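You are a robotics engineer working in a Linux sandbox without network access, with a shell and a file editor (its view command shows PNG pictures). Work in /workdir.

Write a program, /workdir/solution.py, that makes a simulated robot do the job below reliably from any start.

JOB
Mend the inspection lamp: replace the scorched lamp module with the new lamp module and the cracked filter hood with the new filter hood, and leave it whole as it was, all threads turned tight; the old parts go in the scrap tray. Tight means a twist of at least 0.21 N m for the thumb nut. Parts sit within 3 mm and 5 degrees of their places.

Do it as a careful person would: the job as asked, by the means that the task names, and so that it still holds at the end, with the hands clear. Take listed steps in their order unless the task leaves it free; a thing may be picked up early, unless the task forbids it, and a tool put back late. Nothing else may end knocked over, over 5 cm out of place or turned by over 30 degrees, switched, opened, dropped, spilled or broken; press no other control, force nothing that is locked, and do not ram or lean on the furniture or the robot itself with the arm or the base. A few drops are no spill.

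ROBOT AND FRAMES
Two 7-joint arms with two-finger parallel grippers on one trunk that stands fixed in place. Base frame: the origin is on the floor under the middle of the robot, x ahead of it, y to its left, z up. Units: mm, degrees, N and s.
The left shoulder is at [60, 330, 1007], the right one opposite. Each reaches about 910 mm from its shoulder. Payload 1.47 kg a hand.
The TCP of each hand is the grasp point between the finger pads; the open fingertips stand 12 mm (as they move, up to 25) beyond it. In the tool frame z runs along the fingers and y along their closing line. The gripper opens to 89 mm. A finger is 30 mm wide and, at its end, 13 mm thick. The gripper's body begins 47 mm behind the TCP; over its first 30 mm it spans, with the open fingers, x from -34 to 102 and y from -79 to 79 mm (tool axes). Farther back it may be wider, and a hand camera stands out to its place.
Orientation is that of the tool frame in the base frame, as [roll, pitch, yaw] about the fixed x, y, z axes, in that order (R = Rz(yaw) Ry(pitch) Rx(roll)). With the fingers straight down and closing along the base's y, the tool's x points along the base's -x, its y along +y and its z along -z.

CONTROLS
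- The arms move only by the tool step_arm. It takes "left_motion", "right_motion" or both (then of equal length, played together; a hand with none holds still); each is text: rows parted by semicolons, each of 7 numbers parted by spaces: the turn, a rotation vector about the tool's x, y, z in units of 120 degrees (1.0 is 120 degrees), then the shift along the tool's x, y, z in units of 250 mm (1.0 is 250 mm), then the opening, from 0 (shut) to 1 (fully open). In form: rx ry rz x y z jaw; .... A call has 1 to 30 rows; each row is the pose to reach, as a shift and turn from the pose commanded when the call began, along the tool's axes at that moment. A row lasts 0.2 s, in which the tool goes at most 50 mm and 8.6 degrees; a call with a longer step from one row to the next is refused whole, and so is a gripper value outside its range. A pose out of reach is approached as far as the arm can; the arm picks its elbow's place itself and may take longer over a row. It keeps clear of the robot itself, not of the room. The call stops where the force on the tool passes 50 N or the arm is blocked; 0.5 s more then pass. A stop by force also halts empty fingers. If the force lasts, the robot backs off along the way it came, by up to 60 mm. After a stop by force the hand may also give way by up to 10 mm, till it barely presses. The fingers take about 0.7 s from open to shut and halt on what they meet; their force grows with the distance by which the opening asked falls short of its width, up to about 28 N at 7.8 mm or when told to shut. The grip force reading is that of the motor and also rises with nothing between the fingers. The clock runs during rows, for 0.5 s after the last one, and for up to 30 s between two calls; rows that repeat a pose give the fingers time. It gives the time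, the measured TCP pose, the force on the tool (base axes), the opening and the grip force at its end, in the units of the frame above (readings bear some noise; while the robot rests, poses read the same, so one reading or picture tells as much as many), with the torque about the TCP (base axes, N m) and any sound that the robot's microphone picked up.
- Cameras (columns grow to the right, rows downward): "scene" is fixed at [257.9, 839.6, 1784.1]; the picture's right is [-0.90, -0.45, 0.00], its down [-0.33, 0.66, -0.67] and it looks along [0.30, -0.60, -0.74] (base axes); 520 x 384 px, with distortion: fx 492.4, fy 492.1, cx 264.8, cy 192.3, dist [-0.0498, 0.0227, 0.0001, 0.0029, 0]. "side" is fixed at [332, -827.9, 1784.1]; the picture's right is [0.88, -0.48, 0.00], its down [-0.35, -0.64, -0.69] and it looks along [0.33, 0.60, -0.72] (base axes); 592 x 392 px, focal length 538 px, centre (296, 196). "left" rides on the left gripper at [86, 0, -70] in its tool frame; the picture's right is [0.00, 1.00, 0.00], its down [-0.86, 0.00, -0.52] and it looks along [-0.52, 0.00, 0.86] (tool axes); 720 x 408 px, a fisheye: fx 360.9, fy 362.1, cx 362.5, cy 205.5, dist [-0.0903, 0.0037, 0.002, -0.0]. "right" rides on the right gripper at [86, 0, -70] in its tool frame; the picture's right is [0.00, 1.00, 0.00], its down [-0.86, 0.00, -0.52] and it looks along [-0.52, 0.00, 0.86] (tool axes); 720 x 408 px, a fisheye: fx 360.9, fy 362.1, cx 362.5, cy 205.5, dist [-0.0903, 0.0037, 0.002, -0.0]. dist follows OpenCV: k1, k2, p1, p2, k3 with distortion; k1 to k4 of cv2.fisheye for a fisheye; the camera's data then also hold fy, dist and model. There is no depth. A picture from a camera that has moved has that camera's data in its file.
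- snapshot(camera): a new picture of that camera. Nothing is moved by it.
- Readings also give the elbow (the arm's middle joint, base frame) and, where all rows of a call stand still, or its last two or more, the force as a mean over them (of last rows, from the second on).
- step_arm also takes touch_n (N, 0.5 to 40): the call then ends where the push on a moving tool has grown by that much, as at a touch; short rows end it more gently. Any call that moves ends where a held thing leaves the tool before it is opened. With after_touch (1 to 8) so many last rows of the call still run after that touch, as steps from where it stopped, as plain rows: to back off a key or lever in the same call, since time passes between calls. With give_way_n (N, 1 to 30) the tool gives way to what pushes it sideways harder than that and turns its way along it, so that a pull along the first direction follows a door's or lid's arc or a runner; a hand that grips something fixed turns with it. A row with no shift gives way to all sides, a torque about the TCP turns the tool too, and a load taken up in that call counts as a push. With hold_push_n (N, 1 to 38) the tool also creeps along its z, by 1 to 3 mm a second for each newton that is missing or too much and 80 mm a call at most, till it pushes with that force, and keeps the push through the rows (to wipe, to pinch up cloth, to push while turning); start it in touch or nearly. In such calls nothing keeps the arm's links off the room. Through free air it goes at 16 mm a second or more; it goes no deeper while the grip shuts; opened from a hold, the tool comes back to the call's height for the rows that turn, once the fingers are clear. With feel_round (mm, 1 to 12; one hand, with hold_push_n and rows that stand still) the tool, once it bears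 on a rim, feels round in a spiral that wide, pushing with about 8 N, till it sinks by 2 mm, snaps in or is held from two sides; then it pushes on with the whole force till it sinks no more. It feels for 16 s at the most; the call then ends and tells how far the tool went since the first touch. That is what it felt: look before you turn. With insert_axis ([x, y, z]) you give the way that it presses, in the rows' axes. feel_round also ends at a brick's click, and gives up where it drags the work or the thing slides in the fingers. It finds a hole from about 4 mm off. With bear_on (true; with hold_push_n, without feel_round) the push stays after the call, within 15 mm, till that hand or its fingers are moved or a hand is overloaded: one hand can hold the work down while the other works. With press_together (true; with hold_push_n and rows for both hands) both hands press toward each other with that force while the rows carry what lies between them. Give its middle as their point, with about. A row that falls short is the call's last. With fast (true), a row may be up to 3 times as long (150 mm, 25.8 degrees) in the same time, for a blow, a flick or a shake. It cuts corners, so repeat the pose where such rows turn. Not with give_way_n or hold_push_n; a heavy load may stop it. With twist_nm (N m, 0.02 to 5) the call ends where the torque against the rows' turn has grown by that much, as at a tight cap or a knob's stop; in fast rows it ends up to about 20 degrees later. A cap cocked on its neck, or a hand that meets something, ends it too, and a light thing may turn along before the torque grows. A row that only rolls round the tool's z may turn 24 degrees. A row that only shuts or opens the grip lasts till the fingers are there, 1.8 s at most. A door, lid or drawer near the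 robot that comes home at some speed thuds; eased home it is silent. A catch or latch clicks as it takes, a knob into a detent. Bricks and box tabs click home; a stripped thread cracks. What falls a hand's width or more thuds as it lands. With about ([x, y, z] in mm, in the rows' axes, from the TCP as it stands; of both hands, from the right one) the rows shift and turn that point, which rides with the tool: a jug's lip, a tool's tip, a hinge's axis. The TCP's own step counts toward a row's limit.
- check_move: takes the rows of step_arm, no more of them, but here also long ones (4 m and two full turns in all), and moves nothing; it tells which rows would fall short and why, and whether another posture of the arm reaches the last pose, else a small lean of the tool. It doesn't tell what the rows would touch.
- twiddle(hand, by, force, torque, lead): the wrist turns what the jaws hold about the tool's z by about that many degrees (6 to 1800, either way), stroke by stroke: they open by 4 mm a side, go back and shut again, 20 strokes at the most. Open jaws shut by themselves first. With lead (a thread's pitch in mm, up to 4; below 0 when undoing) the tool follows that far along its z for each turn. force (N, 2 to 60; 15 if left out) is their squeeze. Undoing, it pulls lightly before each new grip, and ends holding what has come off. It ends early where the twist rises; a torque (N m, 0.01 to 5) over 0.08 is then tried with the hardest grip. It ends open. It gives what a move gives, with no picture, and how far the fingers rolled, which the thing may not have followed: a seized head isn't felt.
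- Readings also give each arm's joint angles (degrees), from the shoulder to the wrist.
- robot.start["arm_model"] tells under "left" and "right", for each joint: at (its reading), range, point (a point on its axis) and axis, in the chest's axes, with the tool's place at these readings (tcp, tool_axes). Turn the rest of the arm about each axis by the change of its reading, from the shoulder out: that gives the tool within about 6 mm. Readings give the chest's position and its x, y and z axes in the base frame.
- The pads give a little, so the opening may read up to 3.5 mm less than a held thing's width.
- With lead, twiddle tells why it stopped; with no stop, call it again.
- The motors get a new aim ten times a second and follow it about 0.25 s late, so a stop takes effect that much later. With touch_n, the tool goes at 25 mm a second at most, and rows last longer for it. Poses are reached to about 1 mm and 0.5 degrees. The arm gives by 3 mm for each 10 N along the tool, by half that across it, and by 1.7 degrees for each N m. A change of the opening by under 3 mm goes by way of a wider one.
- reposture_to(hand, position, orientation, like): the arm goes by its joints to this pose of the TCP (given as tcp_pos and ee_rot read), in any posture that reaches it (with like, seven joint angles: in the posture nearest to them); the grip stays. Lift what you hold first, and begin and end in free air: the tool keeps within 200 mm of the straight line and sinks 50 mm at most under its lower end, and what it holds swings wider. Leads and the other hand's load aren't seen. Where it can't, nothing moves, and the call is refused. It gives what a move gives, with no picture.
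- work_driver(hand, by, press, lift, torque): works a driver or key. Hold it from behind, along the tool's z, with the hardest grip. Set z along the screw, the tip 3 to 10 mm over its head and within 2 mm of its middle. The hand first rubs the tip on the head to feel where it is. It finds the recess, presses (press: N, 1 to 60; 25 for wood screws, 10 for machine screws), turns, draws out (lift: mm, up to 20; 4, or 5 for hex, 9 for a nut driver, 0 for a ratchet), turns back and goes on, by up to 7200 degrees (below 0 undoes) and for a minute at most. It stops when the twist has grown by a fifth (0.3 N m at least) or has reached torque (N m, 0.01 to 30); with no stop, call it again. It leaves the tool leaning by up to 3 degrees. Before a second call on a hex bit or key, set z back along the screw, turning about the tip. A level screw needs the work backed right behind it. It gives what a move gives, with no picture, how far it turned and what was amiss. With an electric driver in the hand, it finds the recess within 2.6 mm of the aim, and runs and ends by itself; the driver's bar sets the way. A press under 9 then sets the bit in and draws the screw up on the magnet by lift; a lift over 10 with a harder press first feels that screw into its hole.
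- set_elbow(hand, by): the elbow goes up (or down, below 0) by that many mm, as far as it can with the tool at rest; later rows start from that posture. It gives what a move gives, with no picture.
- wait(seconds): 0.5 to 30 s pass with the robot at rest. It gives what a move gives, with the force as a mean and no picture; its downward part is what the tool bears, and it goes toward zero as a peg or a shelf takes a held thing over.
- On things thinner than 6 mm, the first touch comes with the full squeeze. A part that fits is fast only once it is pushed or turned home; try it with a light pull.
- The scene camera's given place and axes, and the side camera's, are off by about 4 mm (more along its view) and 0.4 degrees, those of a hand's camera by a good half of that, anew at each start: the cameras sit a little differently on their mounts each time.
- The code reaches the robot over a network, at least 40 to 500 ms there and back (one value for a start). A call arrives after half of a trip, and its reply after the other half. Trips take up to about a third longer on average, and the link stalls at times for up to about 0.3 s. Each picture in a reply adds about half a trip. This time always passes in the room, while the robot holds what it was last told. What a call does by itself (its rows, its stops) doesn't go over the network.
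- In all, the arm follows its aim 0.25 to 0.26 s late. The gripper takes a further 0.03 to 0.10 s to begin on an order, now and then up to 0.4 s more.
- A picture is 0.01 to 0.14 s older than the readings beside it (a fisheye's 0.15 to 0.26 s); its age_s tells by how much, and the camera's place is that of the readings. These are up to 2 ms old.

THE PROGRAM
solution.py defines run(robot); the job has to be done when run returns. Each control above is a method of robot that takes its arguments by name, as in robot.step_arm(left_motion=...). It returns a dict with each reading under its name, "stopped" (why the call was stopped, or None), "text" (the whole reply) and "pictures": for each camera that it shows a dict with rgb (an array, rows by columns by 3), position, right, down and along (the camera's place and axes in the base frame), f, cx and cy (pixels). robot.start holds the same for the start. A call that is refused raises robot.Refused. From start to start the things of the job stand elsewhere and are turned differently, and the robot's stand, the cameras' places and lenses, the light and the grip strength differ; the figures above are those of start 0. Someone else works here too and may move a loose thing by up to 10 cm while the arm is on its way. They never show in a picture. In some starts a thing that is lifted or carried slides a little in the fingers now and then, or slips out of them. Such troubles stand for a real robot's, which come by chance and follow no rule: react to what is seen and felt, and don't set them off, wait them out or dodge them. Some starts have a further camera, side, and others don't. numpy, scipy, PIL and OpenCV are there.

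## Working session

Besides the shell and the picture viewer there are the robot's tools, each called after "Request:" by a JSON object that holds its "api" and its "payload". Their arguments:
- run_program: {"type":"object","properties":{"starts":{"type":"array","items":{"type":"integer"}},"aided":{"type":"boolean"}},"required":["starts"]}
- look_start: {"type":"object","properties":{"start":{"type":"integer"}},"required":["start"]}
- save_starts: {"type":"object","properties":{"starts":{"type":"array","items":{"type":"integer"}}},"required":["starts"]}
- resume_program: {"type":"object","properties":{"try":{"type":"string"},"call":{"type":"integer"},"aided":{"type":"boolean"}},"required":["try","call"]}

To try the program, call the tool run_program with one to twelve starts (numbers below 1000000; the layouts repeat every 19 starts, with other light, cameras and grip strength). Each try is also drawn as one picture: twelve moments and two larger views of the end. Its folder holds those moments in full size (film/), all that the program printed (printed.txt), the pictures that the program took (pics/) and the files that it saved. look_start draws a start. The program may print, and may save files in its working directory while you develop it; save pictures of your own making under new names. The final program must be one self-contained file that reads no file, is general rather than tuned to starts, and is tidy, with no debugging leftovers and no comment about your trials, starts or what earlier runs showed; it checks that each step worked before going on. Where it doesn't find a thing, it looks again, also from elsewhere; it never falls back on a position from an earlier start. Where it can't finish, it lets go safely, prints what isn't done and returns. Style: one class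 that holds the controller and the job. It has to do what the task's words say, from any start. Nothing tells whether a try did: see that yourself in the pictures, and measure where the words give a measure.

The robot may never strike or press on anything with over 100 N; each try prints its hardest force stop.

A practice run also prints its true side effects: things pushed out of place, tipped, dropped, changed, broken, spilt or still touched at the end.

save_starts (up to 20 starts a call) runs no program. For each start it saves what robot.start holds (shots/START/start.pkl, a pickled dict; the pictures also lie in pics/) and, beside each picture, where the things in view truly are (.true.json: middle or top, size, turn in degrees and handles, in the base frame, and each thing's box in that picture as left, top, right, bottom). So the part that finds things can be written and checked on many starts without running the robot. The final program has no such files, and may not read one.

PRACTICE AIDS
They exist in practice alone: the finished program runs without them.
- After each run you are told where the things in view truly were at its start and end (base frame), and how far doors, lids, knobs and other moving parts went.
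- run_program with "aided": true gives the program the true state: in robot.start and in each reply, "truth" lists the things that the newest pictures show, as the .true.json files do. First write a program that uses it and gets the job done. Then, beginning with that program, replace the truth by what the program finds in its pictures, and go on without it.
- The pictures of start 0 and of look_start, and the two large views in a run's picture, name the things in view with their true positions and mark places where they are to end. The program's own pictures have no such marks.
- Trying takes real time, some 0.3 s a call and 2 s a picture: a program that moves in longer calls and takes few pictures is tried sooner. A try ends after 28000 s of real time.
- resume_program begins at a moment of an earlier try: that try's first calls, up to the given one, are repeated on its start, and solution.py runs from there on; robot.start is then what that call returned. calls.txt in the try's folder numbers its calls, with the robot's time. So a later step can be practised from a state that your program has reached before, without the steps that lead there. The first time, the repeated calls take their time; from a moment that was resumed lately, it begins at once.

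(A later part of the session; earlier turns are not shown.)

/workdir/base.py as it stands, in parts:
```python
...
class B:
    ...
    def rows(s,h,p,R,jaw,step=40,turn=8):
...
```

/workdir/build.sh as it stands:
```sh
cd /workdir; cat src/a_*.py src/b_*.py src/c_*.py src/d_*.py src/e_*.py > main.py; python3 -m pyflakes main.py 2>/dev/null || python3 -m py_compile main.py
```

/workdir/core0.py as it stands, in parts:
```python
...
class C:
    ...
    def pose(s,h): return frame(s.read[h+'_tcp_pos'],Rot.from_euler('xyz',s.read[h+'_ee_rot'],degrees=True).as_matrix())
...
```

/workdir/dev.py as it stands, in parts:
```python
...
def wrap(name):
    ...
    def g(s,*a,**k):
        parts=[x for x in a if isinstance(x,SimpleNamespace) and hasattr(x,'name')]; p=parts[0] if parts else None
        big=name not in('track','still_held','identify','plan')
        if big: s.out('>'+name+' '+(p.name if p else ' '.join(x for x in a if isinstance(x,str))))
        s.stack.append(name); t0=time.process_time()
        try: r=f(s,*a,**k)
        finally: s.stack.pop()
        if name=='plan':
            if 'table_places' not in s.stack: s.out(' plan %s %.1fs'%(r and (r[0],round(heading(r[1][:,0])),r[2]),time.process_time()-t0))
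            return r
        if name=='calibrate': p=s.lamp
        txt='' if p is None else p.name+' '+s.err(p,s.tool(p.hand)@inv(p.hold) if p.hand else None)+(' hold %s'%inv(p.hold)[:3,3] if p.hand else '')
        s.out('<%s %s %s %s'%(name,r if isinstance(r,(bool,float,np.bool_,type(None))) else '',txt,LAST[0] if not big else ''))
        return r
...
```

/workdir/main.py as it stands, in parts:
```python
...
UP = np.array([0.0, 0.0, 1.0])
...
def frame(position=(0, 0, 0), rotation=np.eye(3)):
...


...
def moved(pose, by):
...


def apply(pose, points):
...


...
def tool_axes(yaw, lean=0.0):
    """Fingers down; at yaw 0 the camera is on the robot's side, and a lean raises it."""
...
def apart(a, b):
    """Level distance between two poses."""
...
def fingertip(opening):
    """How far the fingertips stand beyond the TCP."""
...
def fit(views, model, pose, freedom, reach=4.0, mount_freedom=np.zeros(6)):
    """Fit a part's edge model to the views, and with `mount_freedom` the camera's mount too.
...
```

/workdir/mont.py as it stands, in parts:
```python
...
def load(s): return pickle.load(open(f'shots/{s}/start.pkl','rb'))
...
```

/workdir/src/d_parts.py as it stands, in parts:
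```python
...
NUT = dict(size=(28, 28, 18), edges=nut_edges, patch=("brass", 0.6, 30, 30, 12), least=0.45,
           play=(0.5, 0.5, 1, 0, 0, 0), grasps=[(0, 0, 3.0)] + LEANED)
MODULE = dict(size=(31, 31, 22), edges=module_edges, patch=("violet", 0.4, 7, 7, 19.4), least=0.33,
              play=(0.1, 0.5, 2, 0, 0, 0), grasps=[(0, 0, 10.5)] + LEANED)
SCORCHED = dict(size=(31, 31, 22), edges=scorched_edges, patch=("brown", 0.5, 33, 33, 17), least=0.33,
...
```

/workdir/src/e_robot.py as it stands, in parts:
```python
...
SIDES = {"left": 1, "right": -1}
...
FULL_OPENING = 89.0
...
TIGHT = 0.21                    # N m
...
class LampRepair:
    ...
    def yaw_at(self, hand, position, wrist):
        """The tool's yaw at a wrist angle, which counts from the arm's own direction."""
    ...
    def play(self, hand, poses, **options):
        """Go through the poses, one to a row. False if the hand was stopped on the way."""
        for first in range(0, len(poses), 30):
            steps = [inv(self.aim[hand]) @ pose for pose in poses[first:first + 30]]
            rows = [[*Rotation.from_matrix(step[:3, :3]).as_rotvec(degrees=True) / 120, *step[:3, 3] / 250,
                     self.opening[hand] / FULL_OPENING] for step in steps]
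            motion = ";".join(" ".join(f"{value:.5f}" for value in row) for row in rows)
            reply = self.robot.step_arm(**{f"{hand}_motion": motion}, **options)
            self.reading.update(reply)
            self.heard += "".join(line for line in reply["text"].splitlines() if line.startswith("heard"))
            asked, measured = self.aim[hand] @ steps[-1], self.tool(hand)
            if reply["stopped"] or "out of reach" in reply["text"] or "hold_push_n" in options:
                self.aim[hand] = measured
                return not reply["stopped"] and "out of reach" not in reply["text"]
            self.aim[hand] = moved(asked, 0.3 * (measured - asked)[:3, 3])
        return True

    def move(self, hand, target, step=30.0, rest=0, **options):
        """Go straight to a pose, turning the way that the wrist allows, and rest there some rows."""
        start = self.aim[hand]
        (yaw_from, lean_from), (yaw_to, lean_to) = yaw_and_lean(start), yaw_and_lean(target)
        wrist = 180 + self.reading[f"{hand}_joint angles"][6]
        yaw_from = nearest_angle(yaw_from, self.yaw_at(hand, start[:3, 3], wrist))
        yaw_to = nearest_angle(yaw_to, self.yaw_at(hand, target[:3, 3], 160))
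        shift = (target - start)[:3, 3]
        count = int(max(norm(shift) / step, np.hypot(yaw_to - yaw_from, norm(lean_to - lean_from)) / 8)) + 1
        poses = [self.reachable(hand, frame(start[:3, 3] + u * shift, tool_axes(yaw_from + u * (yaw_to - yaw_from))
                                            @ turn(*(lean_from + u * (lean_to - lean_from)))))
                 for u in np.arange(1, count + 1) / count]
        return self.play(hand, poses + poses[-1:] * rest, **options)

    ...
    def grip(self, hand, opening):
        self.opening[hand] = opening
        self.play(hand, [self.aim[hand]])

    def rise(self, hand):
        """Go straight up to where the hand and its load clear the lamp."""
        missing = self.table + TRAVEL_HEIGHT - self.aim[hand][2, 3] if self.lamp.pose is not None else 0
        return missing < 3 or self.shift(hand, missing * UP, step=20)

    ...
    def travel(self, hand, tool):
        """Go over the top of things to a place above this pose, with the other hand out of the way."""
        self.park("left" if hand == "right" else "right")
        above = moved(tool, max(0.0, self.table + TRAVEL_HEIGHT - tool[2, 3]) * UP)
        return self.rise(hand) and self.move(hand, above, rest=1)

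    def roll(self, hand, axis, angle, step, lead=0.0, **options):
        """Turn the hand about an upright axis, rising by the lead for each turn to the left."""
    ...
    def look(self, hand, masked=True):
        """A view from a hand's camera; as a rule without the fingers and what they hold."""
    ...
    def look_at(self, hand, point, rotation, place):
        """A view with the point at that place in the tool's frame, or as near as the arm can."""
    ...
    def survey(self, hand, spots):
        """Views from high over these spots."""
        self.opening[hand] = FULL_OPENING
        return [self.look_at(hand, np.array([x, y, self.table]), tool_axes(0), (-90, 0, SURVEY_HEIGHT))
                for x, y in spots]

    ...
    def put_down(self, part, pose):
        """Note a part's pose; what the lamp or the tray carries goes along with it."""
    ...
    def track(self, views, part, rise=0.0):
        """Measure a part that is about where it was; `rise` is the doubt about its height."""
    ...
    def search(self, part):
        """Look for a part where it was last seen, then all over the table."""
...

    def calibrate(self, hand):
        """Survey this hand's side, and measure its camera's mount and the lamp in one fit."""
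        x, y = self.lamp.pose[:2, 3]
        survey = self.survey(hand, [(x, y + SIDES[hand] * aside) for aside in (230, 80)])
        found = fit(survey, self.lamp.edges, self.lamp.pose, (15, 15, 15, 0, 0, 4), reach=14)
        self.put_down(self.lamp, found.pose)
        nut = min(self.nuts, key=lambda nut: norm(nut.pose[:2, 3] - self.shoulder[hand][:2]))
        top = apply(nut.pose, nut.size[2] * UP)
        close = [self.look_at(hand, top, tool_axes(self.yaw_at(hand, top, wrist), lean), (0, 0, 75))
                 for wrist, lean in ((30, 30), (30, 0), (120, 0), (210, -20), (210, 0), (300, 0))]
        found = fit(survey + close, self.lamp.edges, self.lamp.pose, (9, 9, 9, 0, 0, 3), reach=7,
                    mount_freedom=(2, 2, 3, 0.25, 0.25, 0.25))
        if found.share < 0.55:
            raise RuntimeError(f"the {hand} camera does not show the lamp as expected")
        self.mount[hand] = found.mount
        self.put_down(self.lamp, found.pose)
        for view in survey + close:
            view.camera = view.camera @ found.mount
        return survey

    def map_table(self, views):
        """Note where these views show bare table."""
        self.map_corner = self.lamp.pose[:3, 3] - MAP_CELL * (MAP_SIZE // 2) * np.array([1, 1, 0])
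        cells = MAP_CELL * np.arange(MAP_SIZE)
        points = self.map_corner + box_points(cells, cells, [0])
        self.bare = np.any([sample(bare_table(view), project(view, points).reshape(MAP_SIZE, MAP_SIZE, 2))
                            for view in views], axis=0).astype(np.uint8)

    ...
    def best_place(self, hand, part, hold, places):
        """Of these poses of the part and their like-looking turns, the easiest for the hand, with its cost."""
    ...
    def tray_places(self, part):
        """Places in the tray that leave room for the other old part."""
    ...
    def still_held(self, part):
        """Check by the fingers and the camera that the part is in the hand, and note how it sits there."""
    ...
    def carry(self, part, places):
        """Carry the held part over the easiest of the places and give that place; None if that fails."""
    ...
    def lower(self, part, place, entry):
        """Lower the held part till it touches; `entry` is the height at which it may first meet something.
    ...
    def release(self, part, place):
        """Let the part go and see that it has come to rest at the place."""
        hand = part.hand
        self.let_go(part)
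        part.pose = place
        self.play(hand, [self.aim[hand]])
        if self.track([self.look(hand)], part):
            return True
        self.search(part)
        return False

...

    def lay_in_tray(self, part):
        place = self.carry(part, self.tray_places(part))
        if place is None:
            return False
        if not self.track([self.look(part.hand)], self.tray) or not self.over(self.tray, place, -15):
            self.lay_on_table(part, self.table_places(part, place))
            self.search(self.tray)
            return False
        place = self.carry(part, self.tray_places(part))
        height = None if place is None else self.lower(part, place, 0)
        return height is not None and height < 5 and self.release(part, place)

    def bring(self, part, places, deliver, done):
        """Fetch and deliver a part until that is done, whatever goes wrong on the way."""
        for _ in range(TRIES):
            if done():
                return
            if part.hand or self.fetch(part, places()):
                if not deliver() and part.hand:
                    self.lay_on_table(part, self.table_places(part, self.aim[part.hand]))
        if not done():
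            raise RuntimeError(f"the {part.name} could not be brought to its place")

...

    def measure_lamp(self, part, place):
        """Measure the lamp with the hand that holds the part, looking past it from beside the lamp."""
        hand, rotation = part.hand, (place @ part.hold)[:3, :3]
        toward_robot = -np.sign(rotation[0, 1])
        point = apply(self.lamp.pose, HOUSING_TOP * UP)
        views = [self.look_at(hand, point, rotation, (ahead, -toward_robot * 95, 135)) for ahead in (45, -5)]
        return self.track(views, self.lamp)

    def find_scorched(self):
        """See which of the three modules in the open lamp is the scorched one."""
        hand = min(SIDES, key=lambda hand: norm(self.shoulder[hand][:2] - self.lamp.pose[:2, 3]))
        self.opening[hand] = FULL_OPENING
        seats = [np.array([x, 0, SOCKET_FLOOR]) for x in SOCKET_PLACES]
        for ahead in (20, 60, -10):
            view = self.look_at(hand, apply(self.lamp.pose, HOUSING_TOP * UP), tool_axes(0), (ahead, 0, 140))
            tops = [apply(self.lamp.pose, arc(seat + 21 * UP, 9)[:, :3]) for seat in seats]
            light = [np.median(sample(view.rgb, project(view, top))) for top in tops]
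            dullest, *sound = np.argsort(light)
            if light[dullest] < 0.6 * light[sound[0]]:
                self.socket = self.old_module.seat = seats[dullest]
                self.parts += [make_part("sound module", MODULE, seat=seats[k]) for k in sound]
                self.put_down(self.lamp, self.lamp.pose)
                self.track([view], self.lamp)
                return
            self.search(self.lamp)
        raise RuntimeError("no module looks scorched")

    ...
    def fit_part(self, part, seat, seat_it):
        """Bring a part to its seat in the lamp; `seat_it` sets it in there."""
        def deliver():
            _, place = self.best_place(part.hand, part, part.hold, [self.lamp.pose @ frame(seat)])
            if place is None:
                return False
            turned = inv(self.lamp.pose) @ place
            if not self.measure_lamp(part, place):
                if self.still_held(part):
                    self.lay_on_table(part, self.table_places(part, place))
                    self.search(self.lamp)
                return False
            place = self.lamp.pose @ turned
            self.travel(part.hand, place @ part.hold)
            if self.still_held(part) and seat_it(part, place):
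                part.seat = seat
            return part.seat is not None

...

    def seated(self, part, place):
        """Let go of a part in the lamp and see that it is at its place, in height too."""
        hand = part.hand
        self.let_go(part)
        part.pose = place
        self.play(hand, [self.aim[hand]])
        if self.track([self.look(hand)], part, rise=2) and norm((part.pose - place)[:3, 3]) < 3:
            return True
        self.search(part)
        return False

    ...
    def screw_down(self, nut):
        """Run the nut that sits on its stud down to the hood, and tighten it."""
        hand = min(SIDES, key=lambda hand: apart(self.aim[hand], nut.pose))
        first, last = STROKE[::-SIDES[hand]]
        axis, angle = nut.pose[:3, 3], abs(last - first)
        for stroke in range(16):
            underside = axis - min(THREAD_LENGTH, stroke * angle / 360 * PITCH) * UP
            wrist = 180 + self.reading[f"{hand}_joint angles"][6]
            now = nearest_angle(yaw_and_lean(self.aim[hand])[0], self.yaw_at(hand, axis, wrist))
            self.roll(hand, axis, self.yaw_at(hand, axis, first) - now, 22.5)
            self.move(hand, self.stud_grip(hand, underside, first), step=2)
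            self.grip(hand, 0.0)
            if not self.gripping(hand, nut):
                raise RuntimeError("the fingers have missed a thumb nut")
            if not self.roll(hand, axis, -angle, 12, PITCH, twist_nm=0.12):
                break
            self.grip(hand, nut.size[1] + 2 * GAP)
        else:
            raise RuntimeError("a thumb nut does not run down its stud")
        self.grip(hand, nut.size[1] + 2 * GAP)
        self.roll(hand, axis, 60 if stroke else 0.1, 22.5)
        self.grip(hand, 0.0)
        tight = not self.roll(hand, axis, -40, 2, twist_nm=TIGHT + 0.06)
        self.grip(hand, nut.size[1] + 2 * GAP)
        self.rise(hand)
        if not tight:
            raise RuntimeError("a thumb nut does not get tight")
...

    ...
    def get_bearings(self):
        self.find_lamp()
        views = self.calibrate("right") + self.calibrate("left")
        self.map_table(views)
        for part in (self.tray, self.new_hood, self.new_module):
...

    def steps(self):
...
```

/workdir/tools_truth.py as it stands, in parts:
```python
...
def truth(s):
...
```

```bash
cd /workdir && python3 - <<'E'
s=open('src/e_robot.py').read()
def rep(a,b,cnt=1):
    global s
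    assert s.count(a)>=1,a
    s=s.replace(a,b) if cnt==0 else s.replace(a,b,cnt)
rep('''            self.aim[hand] = moved(asked, 0.3 * (measured - asked)[:3, 3])
''','''            trust = 0.8 if norm(steps[-1][:3, 3]) > 20 else 0.35
            self.aim[hand] = moved(asked, trust * (measured - asked)[:3, 3])
''')
rep('''    def move(self, hand, target, step=30.0, rest=0, **options):
        """Go straight to a pose, turning the way that the wrist allows, and rest there some rows."""''','''    def move(self, hand, target, step=30.0, **options):
        """Go straight to a pose, turning the way that the wrist allows."""''')
rep("poses + poses[-1:] * rest","poses")
rep(", rest=1","",0)
rep('''        self.play(hand, [self.aim[hand]])
        if self.track([self.look(hand)], part):''','''        if self.track([self.look(hand)], part):''')
rep('''        self.play(hand, [self.aim[hand]])
        if self.track([self.look(hand)], part, rise=2) and norm((part.pose - place)[:3, 3]) < 3:
            return True
        self.search(part)
        return False
''','''        if not self.track([self.look(hand)], part, rise=0 if part.round else 2) or norm((part.pose - place)[:3, 3]) > 3:
            self.search(part)
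        return apart(part.pose, place) < 3 and abs(part.pose[2, 3] - place[2, 3]) < 4
''')
a=s.index('    def calibrate(self, hand):'); b=s.index('    def map_table(')
s=s[:a]+'''    def feel_height(self, hand, point):
        """The height at which the shut fingertips touch the top that is at about this point."""
        self.grip(hand, 0.0)
        tool = frame(point + fingertip(0) * UP, self.aim[hand][:3, :3])
        if (not self.move(hand, moved(tool, 9 * UP), step=5, touch_n=5)
                or self.move(hand, moved(tool, -9 * UP), step=1, touch_n=4)):
            return None
        return self.tool(hand)[2, 3] - fingertip(0)

    def calibrate(self, hand):
        """Survey this hand's side, and measure its camera's mount and the lamp by eye and touch."""
        self.mount[hand] = np.eye(4)
        x, y = self.lamp.pose[:2, 3]
        views = self.survey(hand, [(x, y + SIDES[hand] * aside) for aside in (230, 80)])
        self.put_down(self.lamp, fit(views, self.lamp.edges, self.lamp.pose, (15, 15, 15, 0, 0, 4), reach=14).pose)
        nut = min(self.nuts, key=lambda nut: norm(nut.pose[:2, 3] - self.shoulder[hand][:2]))
        top = apply(nut.pose, nut.size[2] * UP)
        views += [self.look_at(hand, top, tool_axes(self.yaw_at(hand, top, wrist)), (0, 0, 75))
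                  for wrist in (30, 120, 210, 300)]
        found = fit(views, self.lamp.edges, self.lamp.pose, (9, 9, 9, 0, 0, 3), 7, (2, 2, 0, 0.25, 0.25, 0.25))
        self.put_down(self.lamp, found.pose)
        top = apply(nut.pose, nut.size[2] * UP)
        height = self.feel_height(hand, top) if found.share > 0.5 else None
        self.rise(hand)
        if height is None:
            return None
        print("felt", hand, round(height, 2), "seen", top[2].round(2))
        found = fit(views, self.lamp.edges, moved(found.pose, (height - top[2]) * UP), (3, 3, 0, 0, 0, 1), 7,
                    (2, 2, 4, 0.25, 0.25, 0.25))
        self.mount[hand] = found.mount
        self.put_down(self.lamp, found.pose)
        for view in views:
            view.camera = view.camera @ found.mount
        return views[:2]

'''+s[b:]
a=s.index('    def lay_in_tray(self, part):'); b=s.index('    def bring(')
s=s[:a]+'''    def measure(self, thing, part, places):
        """Measure the lamp or the tray with the hand that holds the part, looking past it from the side."""
        hand, (_, place) = part.hand, self.best_place(part.hand, part, part.hold, places)
        if place is None:
            return False
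        rotation = (place @ part.hold)[:3, :3]
        point, aside = apply(thing.pose, thing.size[2] * UP), np.sign(rotation[0, 1]) * (thing.size[1] / 2 + 55)
        if self.track([self.look_at(hand, point, rotation, (ahead, aside, 135)) for ahead in (45, -5)], thing):
            return True
        print(f"the {thing.name} is not where it was")
        if self.still_held(part):
            self.search(thing)
        return False

    def lay_in_tray(self, part):
        if not self.measure(self.tray, part, self.tray_places(part)):
            return False
        place = self.carry(part, self.tray_places(part))
        height = None if place is None else self.lower(part, place, 0)
        return height is not None and height < 5 and self.release(part, place)

'''+s[b:]
a=s.index('    def measure_lamp('); b=s.index('    def find_scorched(')
s=s[:a]+s[b:]
a=s.index('        def deliver():'); b=s.index('    def seated(')
s=s[:a]+'''        def places():
            return [self.lamp.pose @ frame(seat)]

        def deliver():
            place = self.carry(part, places()) if self.measure(self.lamp, part, places()) else None
            if place is not None and seat_it(part, place):
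                part.seat = seat
            return part.seat is not None

        self.bring(part, places, deliver, lambda: part.seat is not None)

'''+s[b:]
rep('''        self.opening[hand] = FULL_OPENING
        return [self.look_at(hand, np.array([x, y, self.table])''','''        if not any(part.hand == hand for part in self.parts):
            self.opening[hand] = FULL_OPENING
        return [self.look_at(hand, np.array([x, y, self.table])''')
rep('''        tight = not self.roll(hand, axis, -40, 2, twist_nm=TIGHT + 0.06)
''','''        tight = not self.roll(hand, axis, -40, 2, twist_nm=TIGHT + 0.07)
''')
open('src/e_robot.py','w').write(s)
d=open('src/d_parts.py').read()
d=d.replace("play=(0.5, 0.5, 1, 0, 0, 0)","play=(0.1, 0.5, 2, 0, 0, 0)")
open('src/d_parts.py','w').write(d)
d=open('dev.py').read()
d=d.replace("measure_lamp","measure").replace("p=parts[0] if parts else None","p=parts[0] if parts else None")
open('dev.py','w').write(d)
E
bash build.sh; cat > solution.py <<'E'
import sys
sys.path.insert(0,'/workdir')
from dev import run
E
cp solution.py wrapper.py
```

```text
(no output)
```

```bash
cd /workdir && python3 - <<'E'
s=open('src/e_robot.py').read()
def rep(a,b,cnt=1):
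    global s
    assert s.count(a)>=1,a
    s=s.replace(a,b) if cnt==0 else s.replace(a,b,cnt)
rep('''        views = self.calibrate("right") + self.calibrate("left")
''','''        views = []
        for hand in ("right", "left"):
            for _ in range(3):
                survey = self.calibrate(hand)
                if survey:
                    views += survey
                    break
                self.search(self.lamp)
            else:
                raise RuntimeError(f"the {hand} hand does not find the lamp where its camera shows it")
''')
a=s.index('    def measure(self, thing'); b=s.index('    def lay_in_tray(')
s=s[:a]+'''    def measure(self, thing, part, places):
        """Measure the lamp or the tray with the hand that holds the part, looking past it from the side."""
        for _ in range(2):
            hand, (_, place) = part.hand, self.best_place(part.hand, part, part.hold, places())
            if place is None:
                break
            rotation = (place @ part.hold)[:3, :3]
            point, aside = apply(thing.pose, thing.size[2] * UP), np.sign(rotation[0, 1]) * (thing.size[1] / 2 + 55)
            if self.track([self.look_at(hand, point, rotation, (ahead, aside, 135)) for ahead in (45, -5)], thing):
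                return True
            if not self.still_held(part):
                break
            print(f"the {thing.name} is not where it was")
            self.search(thing)
        return False

'''+s[b:]
rep("self.measure(self.tray, part, self.tray_places(part))","self.measure(self.tray, part, lambda: self.tray_places(part))")
rep("self.measure(self.lamp, part, places())","self.measure(self.lamp, part, places)")
open('src/e_robot.py','w').write(s)
E
bash build.sh
```

```text
(no output)
```

Request:
{"api": "run_program", "payload": {"starts": [3,18,1,7,0,10], "aided": true}}

```text
start 3: the program ran to its end; ended at 915 s after 577 calls; force stops 0; side effects: none; picture: runs/021_start3/film.png
truly, at the start (base frame, mm): filter hood middle [521.0, 349.0, 751.0], turned 6.0 degrees; lamp module middle [432.0, 0.0, 751.0], turned -176.0 degrees; thumb nut middle [530.0, 113.0, 819.0], turned -90.0 degrees; thumb nut middle [530.0, -83.0, 819.0], turned -90.0 degrees; cracked filter hood middle [530.0, 15.0, 799.0], turned -90.0 degrees; tray top [552.0, -243.0, 744.0], turned -76.0 degrees; lamp housing middle [530.0, 15.0, 782.0], turned -90.0 degrees; scrap tray middle [552.0, -243.0, 752.0], turned -76.0 degrees; blue last forepart middle [496.0, 495.0, 751.0], turned -180.0 degrees
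truly, at the end (base frame, mm): filter hood middle [531.0, 15.0, 799.0], turned -90.0 degrees; lamp module middle [530.0, 14.0, 789.0], turned -131.0 degrees; thumb nut middle [530.0, 112.0, 819.0], turned -95.0 degrees; thumb nut middle [530.0, -84.0, 826.0], turned 111.0 degrees; scorched lamp module middle [484.0, -219.0, 755.0], turned -106.0 degrees; cracked filter hood middle [556.0, -258.0, 755.0], turned -165.0 degrees; tray top [552.0, -243.0, 744.0], turned -76.0 degrees; blue last forepart middle [496.0, 495.0, 751.0], turned -180.0 degrees; yellow last heel middle [579.0, 585.0, 774.0], turned -180.0 degrees; green last forepart middle [501.0, 670.0, 751.0], turned -180.0 degrees; scrap tray middle [552.0, -243.0, 752.0], turned -76.0 degrees; orange instep block middle [655.0, 495.0, 763.0], turned -180.0 degrees
felt right 827.58 seen 825.61
felt left 827.18 seen 829.67
the cracked hood is not where it was
the cracked hood is not where it was
cannot go on: a thumb nut does not get tight
not done: put a thumb nut on and tighten it
time 915.4

start 18: the program ran to its end; ended at 904 s after 541 calls; force stops 0; side effects: none; picture: runs/021_start18/film.png
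truly, at the start (base frame, mm): filter hood middle [517.0, 180.0, 751.0], turned -129.0 degrees; lamp module middle [437.0, -188.0, 751.0], turned 71.0 degrees; thumb nut middle [530.0, 13.0, 819.0], turned -90.0 degrees; thumb nut middle [530.0, -183.0, 819.0], turned -90.0 degrees; cracked filter hood middle [530.0, -85.0, 799.0], turned -90.0 degrees; tray top [585.0, -332.0, 744.0], turned -102.0 degrees; scrap tray middle [585.0, -332.0, 752.0], turned -102.0 degrees; lamp housing middle [530.0, -85.0, 782.0], turned -90.0 degrees; lamp leaflet middle [757.0, 46.0, 873.0], turned -99.0 degrees
truly, at the end (base frame, mm): filter hood middle [531.0, -85.0, 799.0], turned -90.0 degrees; lamp module middle [530.0, -85.0, 789.0], turned 33.0 degrees; thumb nut middle [530.0, 13.0, 819.0], turned -107.0 degrees; thumb nut middle [530.0, -183.0, 819.0], turned 126.0 degrees; scorched lamp module middle [577.0, -369.0, 755.0], turned -132.0 degrees; cracked filter hood middle [588.0, -318.0, 755.0], turned -12.0 degrees; tray top [585.0, -332.0, 744.0], turned -102.0 degrees; blue last forepart middle [496.0, 395.0, 751.0], turned -180.0 degrees; green last forepart middle [502.0, 570.0, 751.0], turned -180.0 degrees; yellow last heel middle [579.0, 485.0, 774.0], turned -180.0 degrees; scrap tray middle [585.0, -332.0, 752.0], turned -102.0 degrees; yellow instep block middle [659.0, 480.0, 763.0], turned -180.0 degrees; orange instep block middle [655.0, 395.0, 763.0], turned -180.0 degrees
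felt right 827.18 seen 831.72
felt left 827.38 seen 827.82
the lamp is mended
time 904.4

start 1: the program ran to its end; ended at 914 s after 550 calls; force stops 0; side effects: none; picture: runs/021_start1/film.png
truly, at the start (base frame, mm): filter hood middle [666.0, 180.0, 751.0], turned 14.0 degrees; lamp module middle [560.0, 24.0, 751.0], turned -129.0 degrees; thumb nut middle [580.0, -37.0, 819.0], turned -90.0 degrees; thumb nut middle [580.0, -233.0, 819.0], turned -90.0 degrees; cracked filter hood middle [580.0, -135.0, 799.0], turned -90.0 degrees; tray top [601.0, -406.0, 744.0], turned -80.0 degrees; blue last forepart middle [546.0, 345.0, 751.0], turned -180.0 degrees; lamp housing middle [580.0, -135.0, 782.0], turned -90.0 degrees; scrap tray middle [601.0, -406.0, 752.0], turned -80.0 degrees
truly, at the end (base frame, mm): filter hood middle [579.0, -135.0, 799.0], turned 90.0 degrees; lamp module middle [579.0, -135.0, 789.0], turned -114.0 degrees; thumb nut middle [579.0, -37.0, 819.0], turned 133.0 degrees; thumb nut middle [579.0, -233.0, 819.0], turned 142.0 degrees; scorched lamp module middle [565.0, -371.0, 755.0], turned -105.0 degrees; cracked filter hood middle [603.0, -421.0, 755.0], turned -170.0 degrees; tray top [601.0, -406.0, 744.0], turned -80.0 degrees; green last forepart middle [552.0, 520.0, 751.0], turned -180.0 degrees; blue last forepart middle [546.0, 345.0, 751.0], turned -180.0 degrees; yellow last heel middle [629.0, 435.0, 774.0], turned -180.0 degrees; scrap tray middle [601.0, -406.0, 752.0], turned -80.0 degrees
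felt right 827.48 seen 820.12
felt left 827.38 seen 825.9
the lamp is mended
time 913.6

start 7: the program ran to its end; ended at 1100 s after 561 calls; force stops 0; side effects: none; picture: runs/021_start7/film.png
truly, at the start (base frame, mm): filter hood middle [784.0, 84.0, 751.0], turned 91.0 degrees; lamp module middle [599.0, 135.0, 751.0], turned -178.0 degrees; thumb nut middle [680.0, 13.0, 819.0], turned -90.0 degrees; thumb nut middle [680.0, -183.0, 819.0], turned -90.0 degrees; cracked filter hood middle [680.0, -85.0, 799.0], turned -90.0 degrees; tray top [700.0, -346.0, 744.0], turned -102.0 degrees; lamp housing middle [680.0, -85.0, 782.0], turned -90.0 degrees; blue last forepart middle [646.0, 395.0, 751.0], turned -180.0 degrees; scrap tray middle [700.0, -346.0, 752.0], turned -102.0 degrees
truly, at the end (base frame, mm): filter hood middle [679.0, -84.0, 799.0], turned 90.0 degrees; lamp module middle [680.0, -85.0, 789.0], turned 166.0 degrees; thumb nut middle [679.0, 13.0, 819.0], turned -76.0 degrees; thumb nut middle [680.0, -183.0, 819.0], turned 132.0 degrees; scorched lamp module middle [692.0, -384.0, 755.0], turned -132.0 degrees; cracked filter hood middle [703.0, -331.0, 755.0], turned -12.0 degrees; tray top [700.0, -346.0, 744.0], turned -102.0 degrees; blue last forepart middle [646.0, 395.0, 751.0], turned -180.0 degrees; green last forepart middle [652.0, 570.0, 751.0], turned -180.0 degrees
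felt right 827.48 seen 824.49
felt left 827.38 seen 828.59
the lamp is mended
time 1100.2

start 0: the program ran to its end; ended at 1020 s after 537 calls; force stops 0; side effects: none; picture: runs/021_start0/film.png
truly, at the start (base frame, mm): filter hood middle [670.0, 299.0, 751.0], turned -38.0 degrees; lamp module middle [758.0, 116.0, 751.0], turned -51.0 degrees; thumb nut middle [680.0, 113.0, 819.0], turned -90.0 degrees; thumb nut middle [680.0, -83.0, 819.0], turned -90.0 degrees; cracked filter hood middle [680.0, 15.0, 799.0], turned -90.0 degrees; tray top [671.0, -258.0, 744.0], turned -83.0 degrees; scrap tray middle [671.0, -258.0, 752.0], turned -83.0 degrees; lamp housing middle [680.0, 15.0, 782.0], turned -90.0 degrees
truly, at the end (base frame, mm): filter hood middle [678.0, 15.0, 799.0], turned -90.0 degrees; lamp module middle [679.0, 15.0, 789.0], turned -170.0 degrees; thumb nut middle [678.0, 113.0, 819.0], turned -63.0 degrees; thumb nut middle [679.0, -83.0, 819.0], turned 116.0 degrees; scorched lamp module middle [666.0, -218.0, 755.0], turned -113.0 degrees; cracked filter hood middle [673.0, -274.0, 755.0], turned -173.0 degrees; tray top [671.0, -258.0, 744.0], turned -83.0 degrees; blue last forepart middle [646.0, 495.0, 751.0], turned -180.0 degrees
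felt right 827.48 seen 827.73
felt left 827.38 seen 819.72
the cracked hood is not where it was
the lamp is mended
time 1019.4

start 10: the program ran to its end; ended at 846 s after 520 calls; force stops 0; side effects: none; picture: runs/021_start10/film.png
truly, at the start (base frame, mm): filter hood middle [569.0, 230.0, 751.0], turned 32.0 degrees; lamp module middle [666.0, 83.0, 751.0], turned -123.0 degrees; thumb nut middle [580.0, 113.0, 819.0], turned -90.0 degrees; thumb nut middle [580.0, -83.0, 819.0], turned -90.0 degrees; cracked filter hood middle [580.0, 15.0, 799.0], turned -90.0 degrees; tray top [600.0, -204.0, 744.0], turned -84.0 degrees; scrap tray middle [600.0, -204.0, 752.0], turned -84.0 degrees; lamp housing middle [580.0, 15.0, 782.0], turned -90.0 degrees; blue last forepart middle [546.0, 495.0, 751.0], turned -180.0 degrees
truly, at the end (base frame, mm): filter hood middle [581.0, 16.0, 799.0], turned 91.0 degrees; lamp module middle [581.0, 15.0, 789.0], turned -92.0 degrees; thumb nut middle [579.0, 113.0, 819.0], turned 13.0 degrees; thumb nut middle [583.0, -83.0, 819.0], turned 148.0 degrees; scorched lamp module middle [655.0, -158.0, 755.0], turned -114.0 degrees; cracked filter hood middle [602.0, -219.0, 755.0], turned -175.0 degrees; tray top [600.0, -204.0, 744.0], turned -84.0 degrees; blue last forepart middle [546.0, 495.0, 751.0], turned -180.0 degrees; yellow last heel middle [629.0, 585.0, 774.0], turned -180.0 degrees; green last forepart middle [551.0, 670.0, 751.0], turned -180.0 degrees
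felt right 827.28 seen 829.51
felt left 827.38 seen 827.94
the new hood is not where it was
the lamp is mended
time 846.2
```

```bash
cd /workdir && tail -52 runs/021_start3/trace.txt | cut -c1-200
```

```text
 851.2 <track True thumb nut at [430.4 -65.4 748.2] err [ 1.4  0.6 -0.8] tilt 0 .12 8] [0.97 63] [0.97 63] [0.77 50] [0.77 50]
 853.9    . 531 l n=9 {'touch_n': 5} z=767.1 w=42.0 F=[-0.3 -0.4 -0.2] Mz=0.02  
 855.0 <track True thumb nut at [430.3 -65.2 748.2] err [ 1.3  0.8 -0.8] tilt 0 97 63] [0.77 50] [0.77 50] [0.82 53] [0.82 53]
 856.1    . 534 l n=1  z=767.8 w=42.0 F=[-0.3  0.2  0.2] Mz=-0.02  
 857.3    . 535 l n=1  z=767.4 w=28.0 F=[-0.5  0.4 -0.5] Mz=-0.02  
 857.3 <close_on True thumb nut at [430.3 -65.2 748.2] err [ 1.3  0.8 -0.8] tilt 0 
 857.3 >take thumb nut
 859.9    . 536 l n=10 {'touch_n': 8} z=791.9 w=28.0 F=[ 0.4 -0.2 -1.5] Mz=0.04  
 861.5    . 537 l n=5  z=888.2 w=28.0 F=[ 0.6 -0.6 -0.4] Mz=-0.01  
 862.6 <still_held True thumb nut at [430.  -65.5 868.7] err [ 1.   0.5 -1.3] tilt 0 hold [ 0.2  0.3 28.6] .49 32] [0.57 37] [0.60 39] [0.03 2] [0.12 8]
 862.6 <take True thumb nut at [430.  -65.5 868.7] err [ 1.   0.5 -1.3] tilt 0 hold [ 0.2  0.3 28.6] 
 862.6 <fetch True thumb nut at [430.  -65.5 868.7] err [ 1.   0.5 -1.3] tilt 0 hold [ 0.2  0.3 28.6] 
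 862.6 >measure lamp
 865.1    . 540 l n=8  z=921.2 w=28.0 F=[-0.2 -1.6 -0.8] Mz=0.00  
 867.5    . 543 l n=2  z=919.0 w=28.0 F=[ 0.9  0.  -1.1] Mz=0.03  
 868.7 <track True lamp at [531.7  14.7 781.7] err [ 1.7  0.7 -0.3] tilt 0 dyaw 0.4 .60 39] [0.03 2] [0.12 8] [0.87 246] [0.87 247]
 868.7 <measure True lamp at [531.7  14.7 781.7] err [ 1.7  0.7 -0.3] tilt 0 dyaw 0.4 
 871.1    . 546 l n=7  z=891.6 w=28.0 F=[-0.1 -1.3 -0.2] Mz=-0.01  ['left hand out of reach, approached as far as the arm can: row 7 (row 7: joint 1 at its end (1 is at the shoulder); short by 6.0 mm'
 872.2 <still_held True thumb nut at [529.9 -79.3 871.3] err [ 0.9  0.7 -1.7] tilt 1 hold [ 0.2  0.3 28.9] .65 42] [0.65 42] [0.65 42] [0.11 7] [0.12 8]
 872.2 >start_on_stud thumb nut
 873.6    . 549 l n=2 {'touch_n': 6} z=884.7 w=28.0 F=[-0.8 -0.3 -1.4] Mz=-0.01  ['left hand out of reach, approached as far as the arm can: row 2 (row 2: joint 1 at its end (1 is at the shoulder); sh
 874.8 >lower thumb nut
 876.1    . 552 l n=3 {'touch_n': 6} z=876.6 w=28.0 F=[-0.2  0.  -0.9] Mz=-0.02  ['left hand out of reach, approached as far as the arm can: row 2 (row 2: joint 1 at its end (1 is at the shoulder); sh
 877.2 <still_held True thumb nut at [533.1 -80.2 857.3] err [ 1.1  0.8 -0.7] tilt 0 hold [ 0.2  0.3 28.4] .69 45] [0.69 45] [0.68 44] [0.09 6] [0.14 9]
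 877.2 <lower 32.11686178541629 thumb nut at [533.1 -80.2 857.3] err [ 1.1  0.8 -0.7] tilt 0 hold [ 0.2  0.3 28.4] 
 878.7    . 555 l n=3  z=885.0 w=28.0 F=[0.7 0.3 0.2] Mz=0.00  
 878.7 >lower thumb nut
 879.5    . 556 l n=3 {'touch_n': 6} z=881.3 w=28.0 F=[ 0.2  0.  -0.7] Mz=0.00  ['left hand out of reach, approached as far as the arm can: row 1 (row 1: joint 1 at its end (1 is at the shoulder); sho
 880.6 <still_held True thumb nut at [534.5 -79.4 861.1] err [ 1.5  0.6 -0.9] tilt 0 hold [ 0.2  0.1 29.1] .66 43] [0.68 44] [0.68 44] [0.11 7] [0.17 11]
 880.6 <lower 35.89464052054234 thumb nut at [534.5 -79.4 861.1] err [ 1.5  0.6 -0.9] tilt 0 hold [ 0.2  0.1 29.1] 
 882.3    . 559 l n=3  z=888.0 w=28.0 F=[ 0.7 -0.3  0. ] Mz=-0.02  
 882.3 >lower thumb nut
 884.0    . 560 l n=3 {'touch_n': 6} z=864.7 w=28.0 F=[-0.4 -0.1  0. ] Mz=-0.02  
 885.2 <still_held True thumb nut at [532.1 -82.1 844.7] err [ 1.1 -0.1 -1.3] tilt 0 hold [ 0.2  0.2 29. ] .69 45] [0.69 45] [0.68 44] [0.09 6] [0.15 10]
 886.5    . 563 l n=2 {'touch_n': 5} z=860.1 w=28.0 F=[ 0.2  0.2 -0.9] Mz=0.01  ['left hand out of reach, approached as far as the arm can: row 2 (row 2: joint 1 at its end (1 is at the shoulder); sho
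 889.8    . 564 l n=16 {'touch_n': 4} z=846.6 w=28.0 F=[ 1.2  0.2 -0.4] Mz=0.02 stopped in row 13 (left hand): the force on the tool changed by as muc 
 889.8 <lower 1.3869171339279092 thumb nut at [531.1 -83.2 826.6] err [  0.1  -1.2 -19.4] tilt 0 hold [ 0.2  0.2 29. ] 
 890.9    . 565 l n=1  z=848.0 w=42.2 F=[0.3 0.3 0.4] Mz=-0.01  
 890.9 <start_on_stud True thumb nut at [531.8 -84.  825.2] err [  0.8  -2.  -20.8] tilt 0 
 890.9 >screw_down thumb nut
 892.0    . 566 l n=11  z=848.1 w=42.2 F=[ 0.5 -0.3 -0.7] Mz=0.01  ['left hand out of reach, approached as far as the arm can: row 2 (row 2: joint 1 at its end (1 is at the shoulder); short by 2.0 mm'
 895.8    . 567 l n=26  z=845.8 w=42.2 F=[-0.1 -0.1 -0.5] Mz=0.02  ['left hand out of reach, approached as far as the arm can: row 16 (row 16: joint 1 at its end (1 is at the shoulder); short by 2.0 '
 897.7    . 568 l n=1  z=845.9 w=28.9 F=[ 0.7 -3.8  0. ] Mz=0.02  
 899.5    . 569 l n=23 {'twist_nm': 0.12} z=845.6 w=28.9 F=[-4.7 -5.8 -0.1] Mz=0.05  ['left hand out of reach, approached as far as the arm can: row 6 (row 6: joint 1 at its end (1 is at the shoulder)
 900.9    . 570 l n=1  z=845.6 w=42.5 F=[-0.2 -0.1 -0.8] Mz=0.00  
 901.7    . 571 l n=1  z=845.6 w=42.5 F=[-0.3  0.1 -0.6] Mz=0.00  
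 902.9    . 572 l n=1  z=846.2 w=28.8 F=[-5.1 -3.8  0.2] Mz=-0.01  
 907.5    . 573 l n=20 {'twist_nm': 0.28} z=845.4 w=28.3 F=[-3.  -4.5 -0.7] Mz=0.02  
 909.0    . 574 l n=1  z=845.4 w=42.3 F=[-0.4  0.1  1.1] Mz=0.01  
 909.8    . 575 l n=3  z=845.4 w=42.3 F=[-0.4  0.8  0.5] Mz=-0.01  ['left hand out of reach, approached as far as the arm can: row 1 (row 1: joint 1 at its end (1 is at the shoulder); short by 14.0 m'
 910.6    . 576 l n=3  z=846.4 w=42.3 F=[ 0.6  0.  -0.1] Mz=0.03  ['left hand out of reach, approached as far as the arm can: row 1 (row 1: joint 1 at its end (1 is at the shoulder); short by 13.0 m']
 915.4    . 577 l n=21  z=1059.3 w=42.3 F=[-1.2 -0.1  0.1] Mz=-0.01  
```

View /workdir/runs/021_start18/film.png

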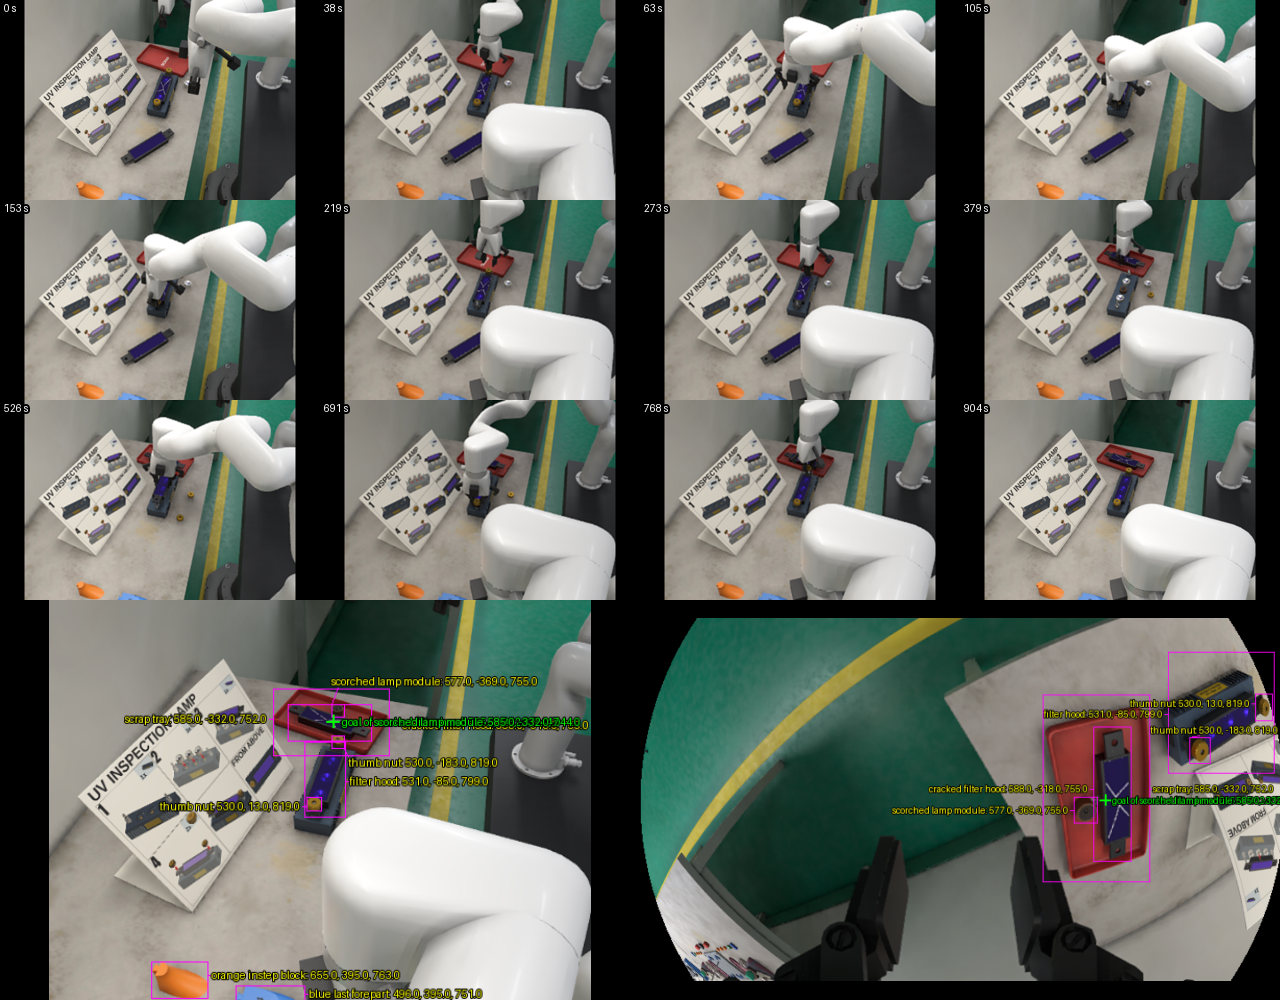

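```bash
cd /workdir && python3 - <<'E'
import pickle,numpy as np
from tools_truth import truth
d=pickle.load(open('shots/3/start.pkl','rb'))
for h in ('left','right'):
    print(h,d['arm_model'][h])
for s in range(19):
    T=truth(s); L=T['lamp housing'][0]['centre']; H=T['filter hood'][0]['centre']; M=T['lamp module'][0]['centre']; R=T['scrap tray'][0]['centre']
    az=lambda p,side: round(np.degrees(np.arctan2(p[1]-330*side,p[0]-60))*side)
    print(s,'lamp',L[:2],'azL',az(L,1),'azR',az(L,-1),'hood',H[:2],az(H,1),az(H,-1),'mod',M[:2],az(M,1),az(M,-1),'tray',R[:2])
E
grep -h "out of reach" runs/021_start*/trace.txt | sed 's/.*\[.\(left\|right\)/\1/' | cut -c1-130 | sed 's/row [0-9]*//g; s/short by.*//' | sort | uniq -c; grep -c "out of reach" runs/021_start*/trace.txt
```

```text
left {'at': [73.43, -21.22, -43.4, 122.39, -15.0, 73.9, -143.7], 'range': [[-175.0, 175.0], [-116.0, 118.0], [-175.0, 175.0], [-3.0, 181.0], [-175.0, 175.0], [-95.0, 178.0], [-175.0, 175.0]], 'point': [[60.0, 330.0, 0.0], [60.0, 330.0, 0.0], [29.8, 431.6, 273.1], [74.5, 407.8, 286.9], [368.3, 217.0, 263.9], [368.3, 217.0, 263.9], [429.6, 172.0, 166.9]], 'axis': [[0.0, 0.0, -1.0], [0.9585, 0.2852, 0.0], [0.1032, -0.3469, -0.9322], [0.5137, 0.8211, -0.2487], [-0.7745, 0.5685, 0.2773], [0.5917, 0.8061, 0.0], [0.0, 0.0, 1.0]], 'slides': [False, False, False, False, False, False, False], 'tcp': [429.6, 172.0, 17.1], 'tool_axes': [[-1.0, -0.0004, 0.0], [-0.0004, 1.0, 0.0], [0.0, 0.0, -1.0]]}
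right {'at': [83.15, -27.42, -48.65, 117.43, -20.48, 81.97, -139.12], 'range': [[-175.0, 175.0], [-116.0, 118.0], [-175.0, 175.0], [-3.0, 181.0], [-175.0, 175.0], [-95.0, 178.0], [-175.0, 175.0]], 'point': [[60.0, -330.0, 0.0], [60.0, -330.0, 0.0], [43.9, -463.9, 260.1], [86.7, -438.1, 276.1], [368.5, -230.0, 300.4], [368.5, -230.0, 300.4], [426.1, -180.3, 203.4]], 'axis': [[0.0, 0.0, 1.0], [-0.9929, 0.1192, 0.0], [-0.0549, -0.4572, 0.8877], [-0.5765, 0.7404, 0.3457], [0.7489, 0.648, -0.139], [-0.6544, 0.7561, -0.0009], [0.0011, -0.0002, -1.0]], 'slides': [False, False, False, False, False, False, False], 'tcp': [426.3, -180.3, 53.6], 'tool_axes': [[-1.0, 0.0001, -0.0011], [0.0001, 1.0, -0.0002], [0.0011, -0.0002, -1.0]]}
0 lamp [680.0, 15.0] azL -27 azR -29 hood [670.0, 299.0] -3 -46 mod [758.0, 116.0] -17 -33 tray [671.0, -258.0]
1 lamp [580.0, -135.0] azL -42 azR -21 hood [666.0, 180.0] -14 -40 mod [560.0, 24.0] -31 -35 tray [601.0, -406.0]
2 lamp [480.0, -135.0] azL -48 azR -25 hood [581.0, 97.0] -24 -39 mod [583.0, -77.0] -38 -26 tray [523.0, -393.0]
3 lamp [530.0, 15.0] azL -34 azR -36 hood [521.0, 349.0] 2 -56 mod [432.0, 0.0] -42 -42 tray [552.0, -243.0]
4 lamp [630.0, 15.0] azL -29 azR -31 hood [591.0, 325.0] -1 -51 mod [737.0, 132.0] -16 -34 tray [680.0, -254.0]
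5 lamp [580.0, 65.0] azL -27 azR -37 hood [574.0, 324.0] -1 -52 mod [690.0, 161.0] -15 -38 tray [644.0, -181.0]
6 lamp [630.0, -85.0] azL -36 azR -23 hood [644.0, 123.0] -20 -38 mod [513.0, 224.0] -13 -51 tray [645.0, -355.0]
7 lamp [680.0, -85.0] azL -34 azR -22 hood [784.0, 84.0] -19 -30 mod [599.0, 135.0] -20 -41 tray [700.0, -346.0]
8 lamp [480.0, -85.0] azL -45 azR -30 hood [437.0, 227.0] -15 -56 mod [605.0, -85.0] -37 -24 tray [505.0, -323.0]
9 lamp [530.0, -35.0] azL -38 azR -32 hood [648.0, 262.0] -7 -45 mod [443.0, 111.0] -30 -49 tray [526.0, -290.0]
10 lamp [580.0, 15.0] azL -31 azR -34 hood [569.0, 230.0] -11 -48 mod [666.0, 83.0] -22 -34 tray [600.0, -204.0]
11 lamp [530.0, -35.0] azL -38 azR -32 hood [482.0, 167.0] -21 -50 mod [648.0, -126.0] -38 -19 tray [538.0, -285.0]
12 lamp [630.0, -35.0] azL -33 azR -27 hood [659.0, 194.0] -13 -41 mod [732.0, -3.0] -26 -26 tray [671.0, -285.0]
13 lamp [530.0, -35.0] azL -38 azR -32 hood [467.0, 220.0] -15 -53 mod [718.0, 56.0] -23 -30 tray [597.0, -274.0]
14 lamp [630.0, 65.0] azL -25 azR -35 hood [706.0, 308.0] -2 -45 mod [513.0, 86.0] -28 -43 tray [626.0, -181.0]
     29 left hand out of reach, approached as far as the arm can:  (: joint 1 at its end (1 is at the shoulder); 
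      2 right hand out of reach, approached as far as the arm can:  (: joint 1 at its end (1 is at the shoulder); 
runs/021_start0/trace.txt:2
runs/021_start1/trace.txt:7
runs/021_start10/trace.txt:0
runs/021_start18/trace.txt:0
runs/021_start3/trace.txt:22
runs/021_start7/trace.txt:0Traceback (most recent call last):
  File "<stdin>", line 7, in <module>
KeyError: 'scrap tray'
```

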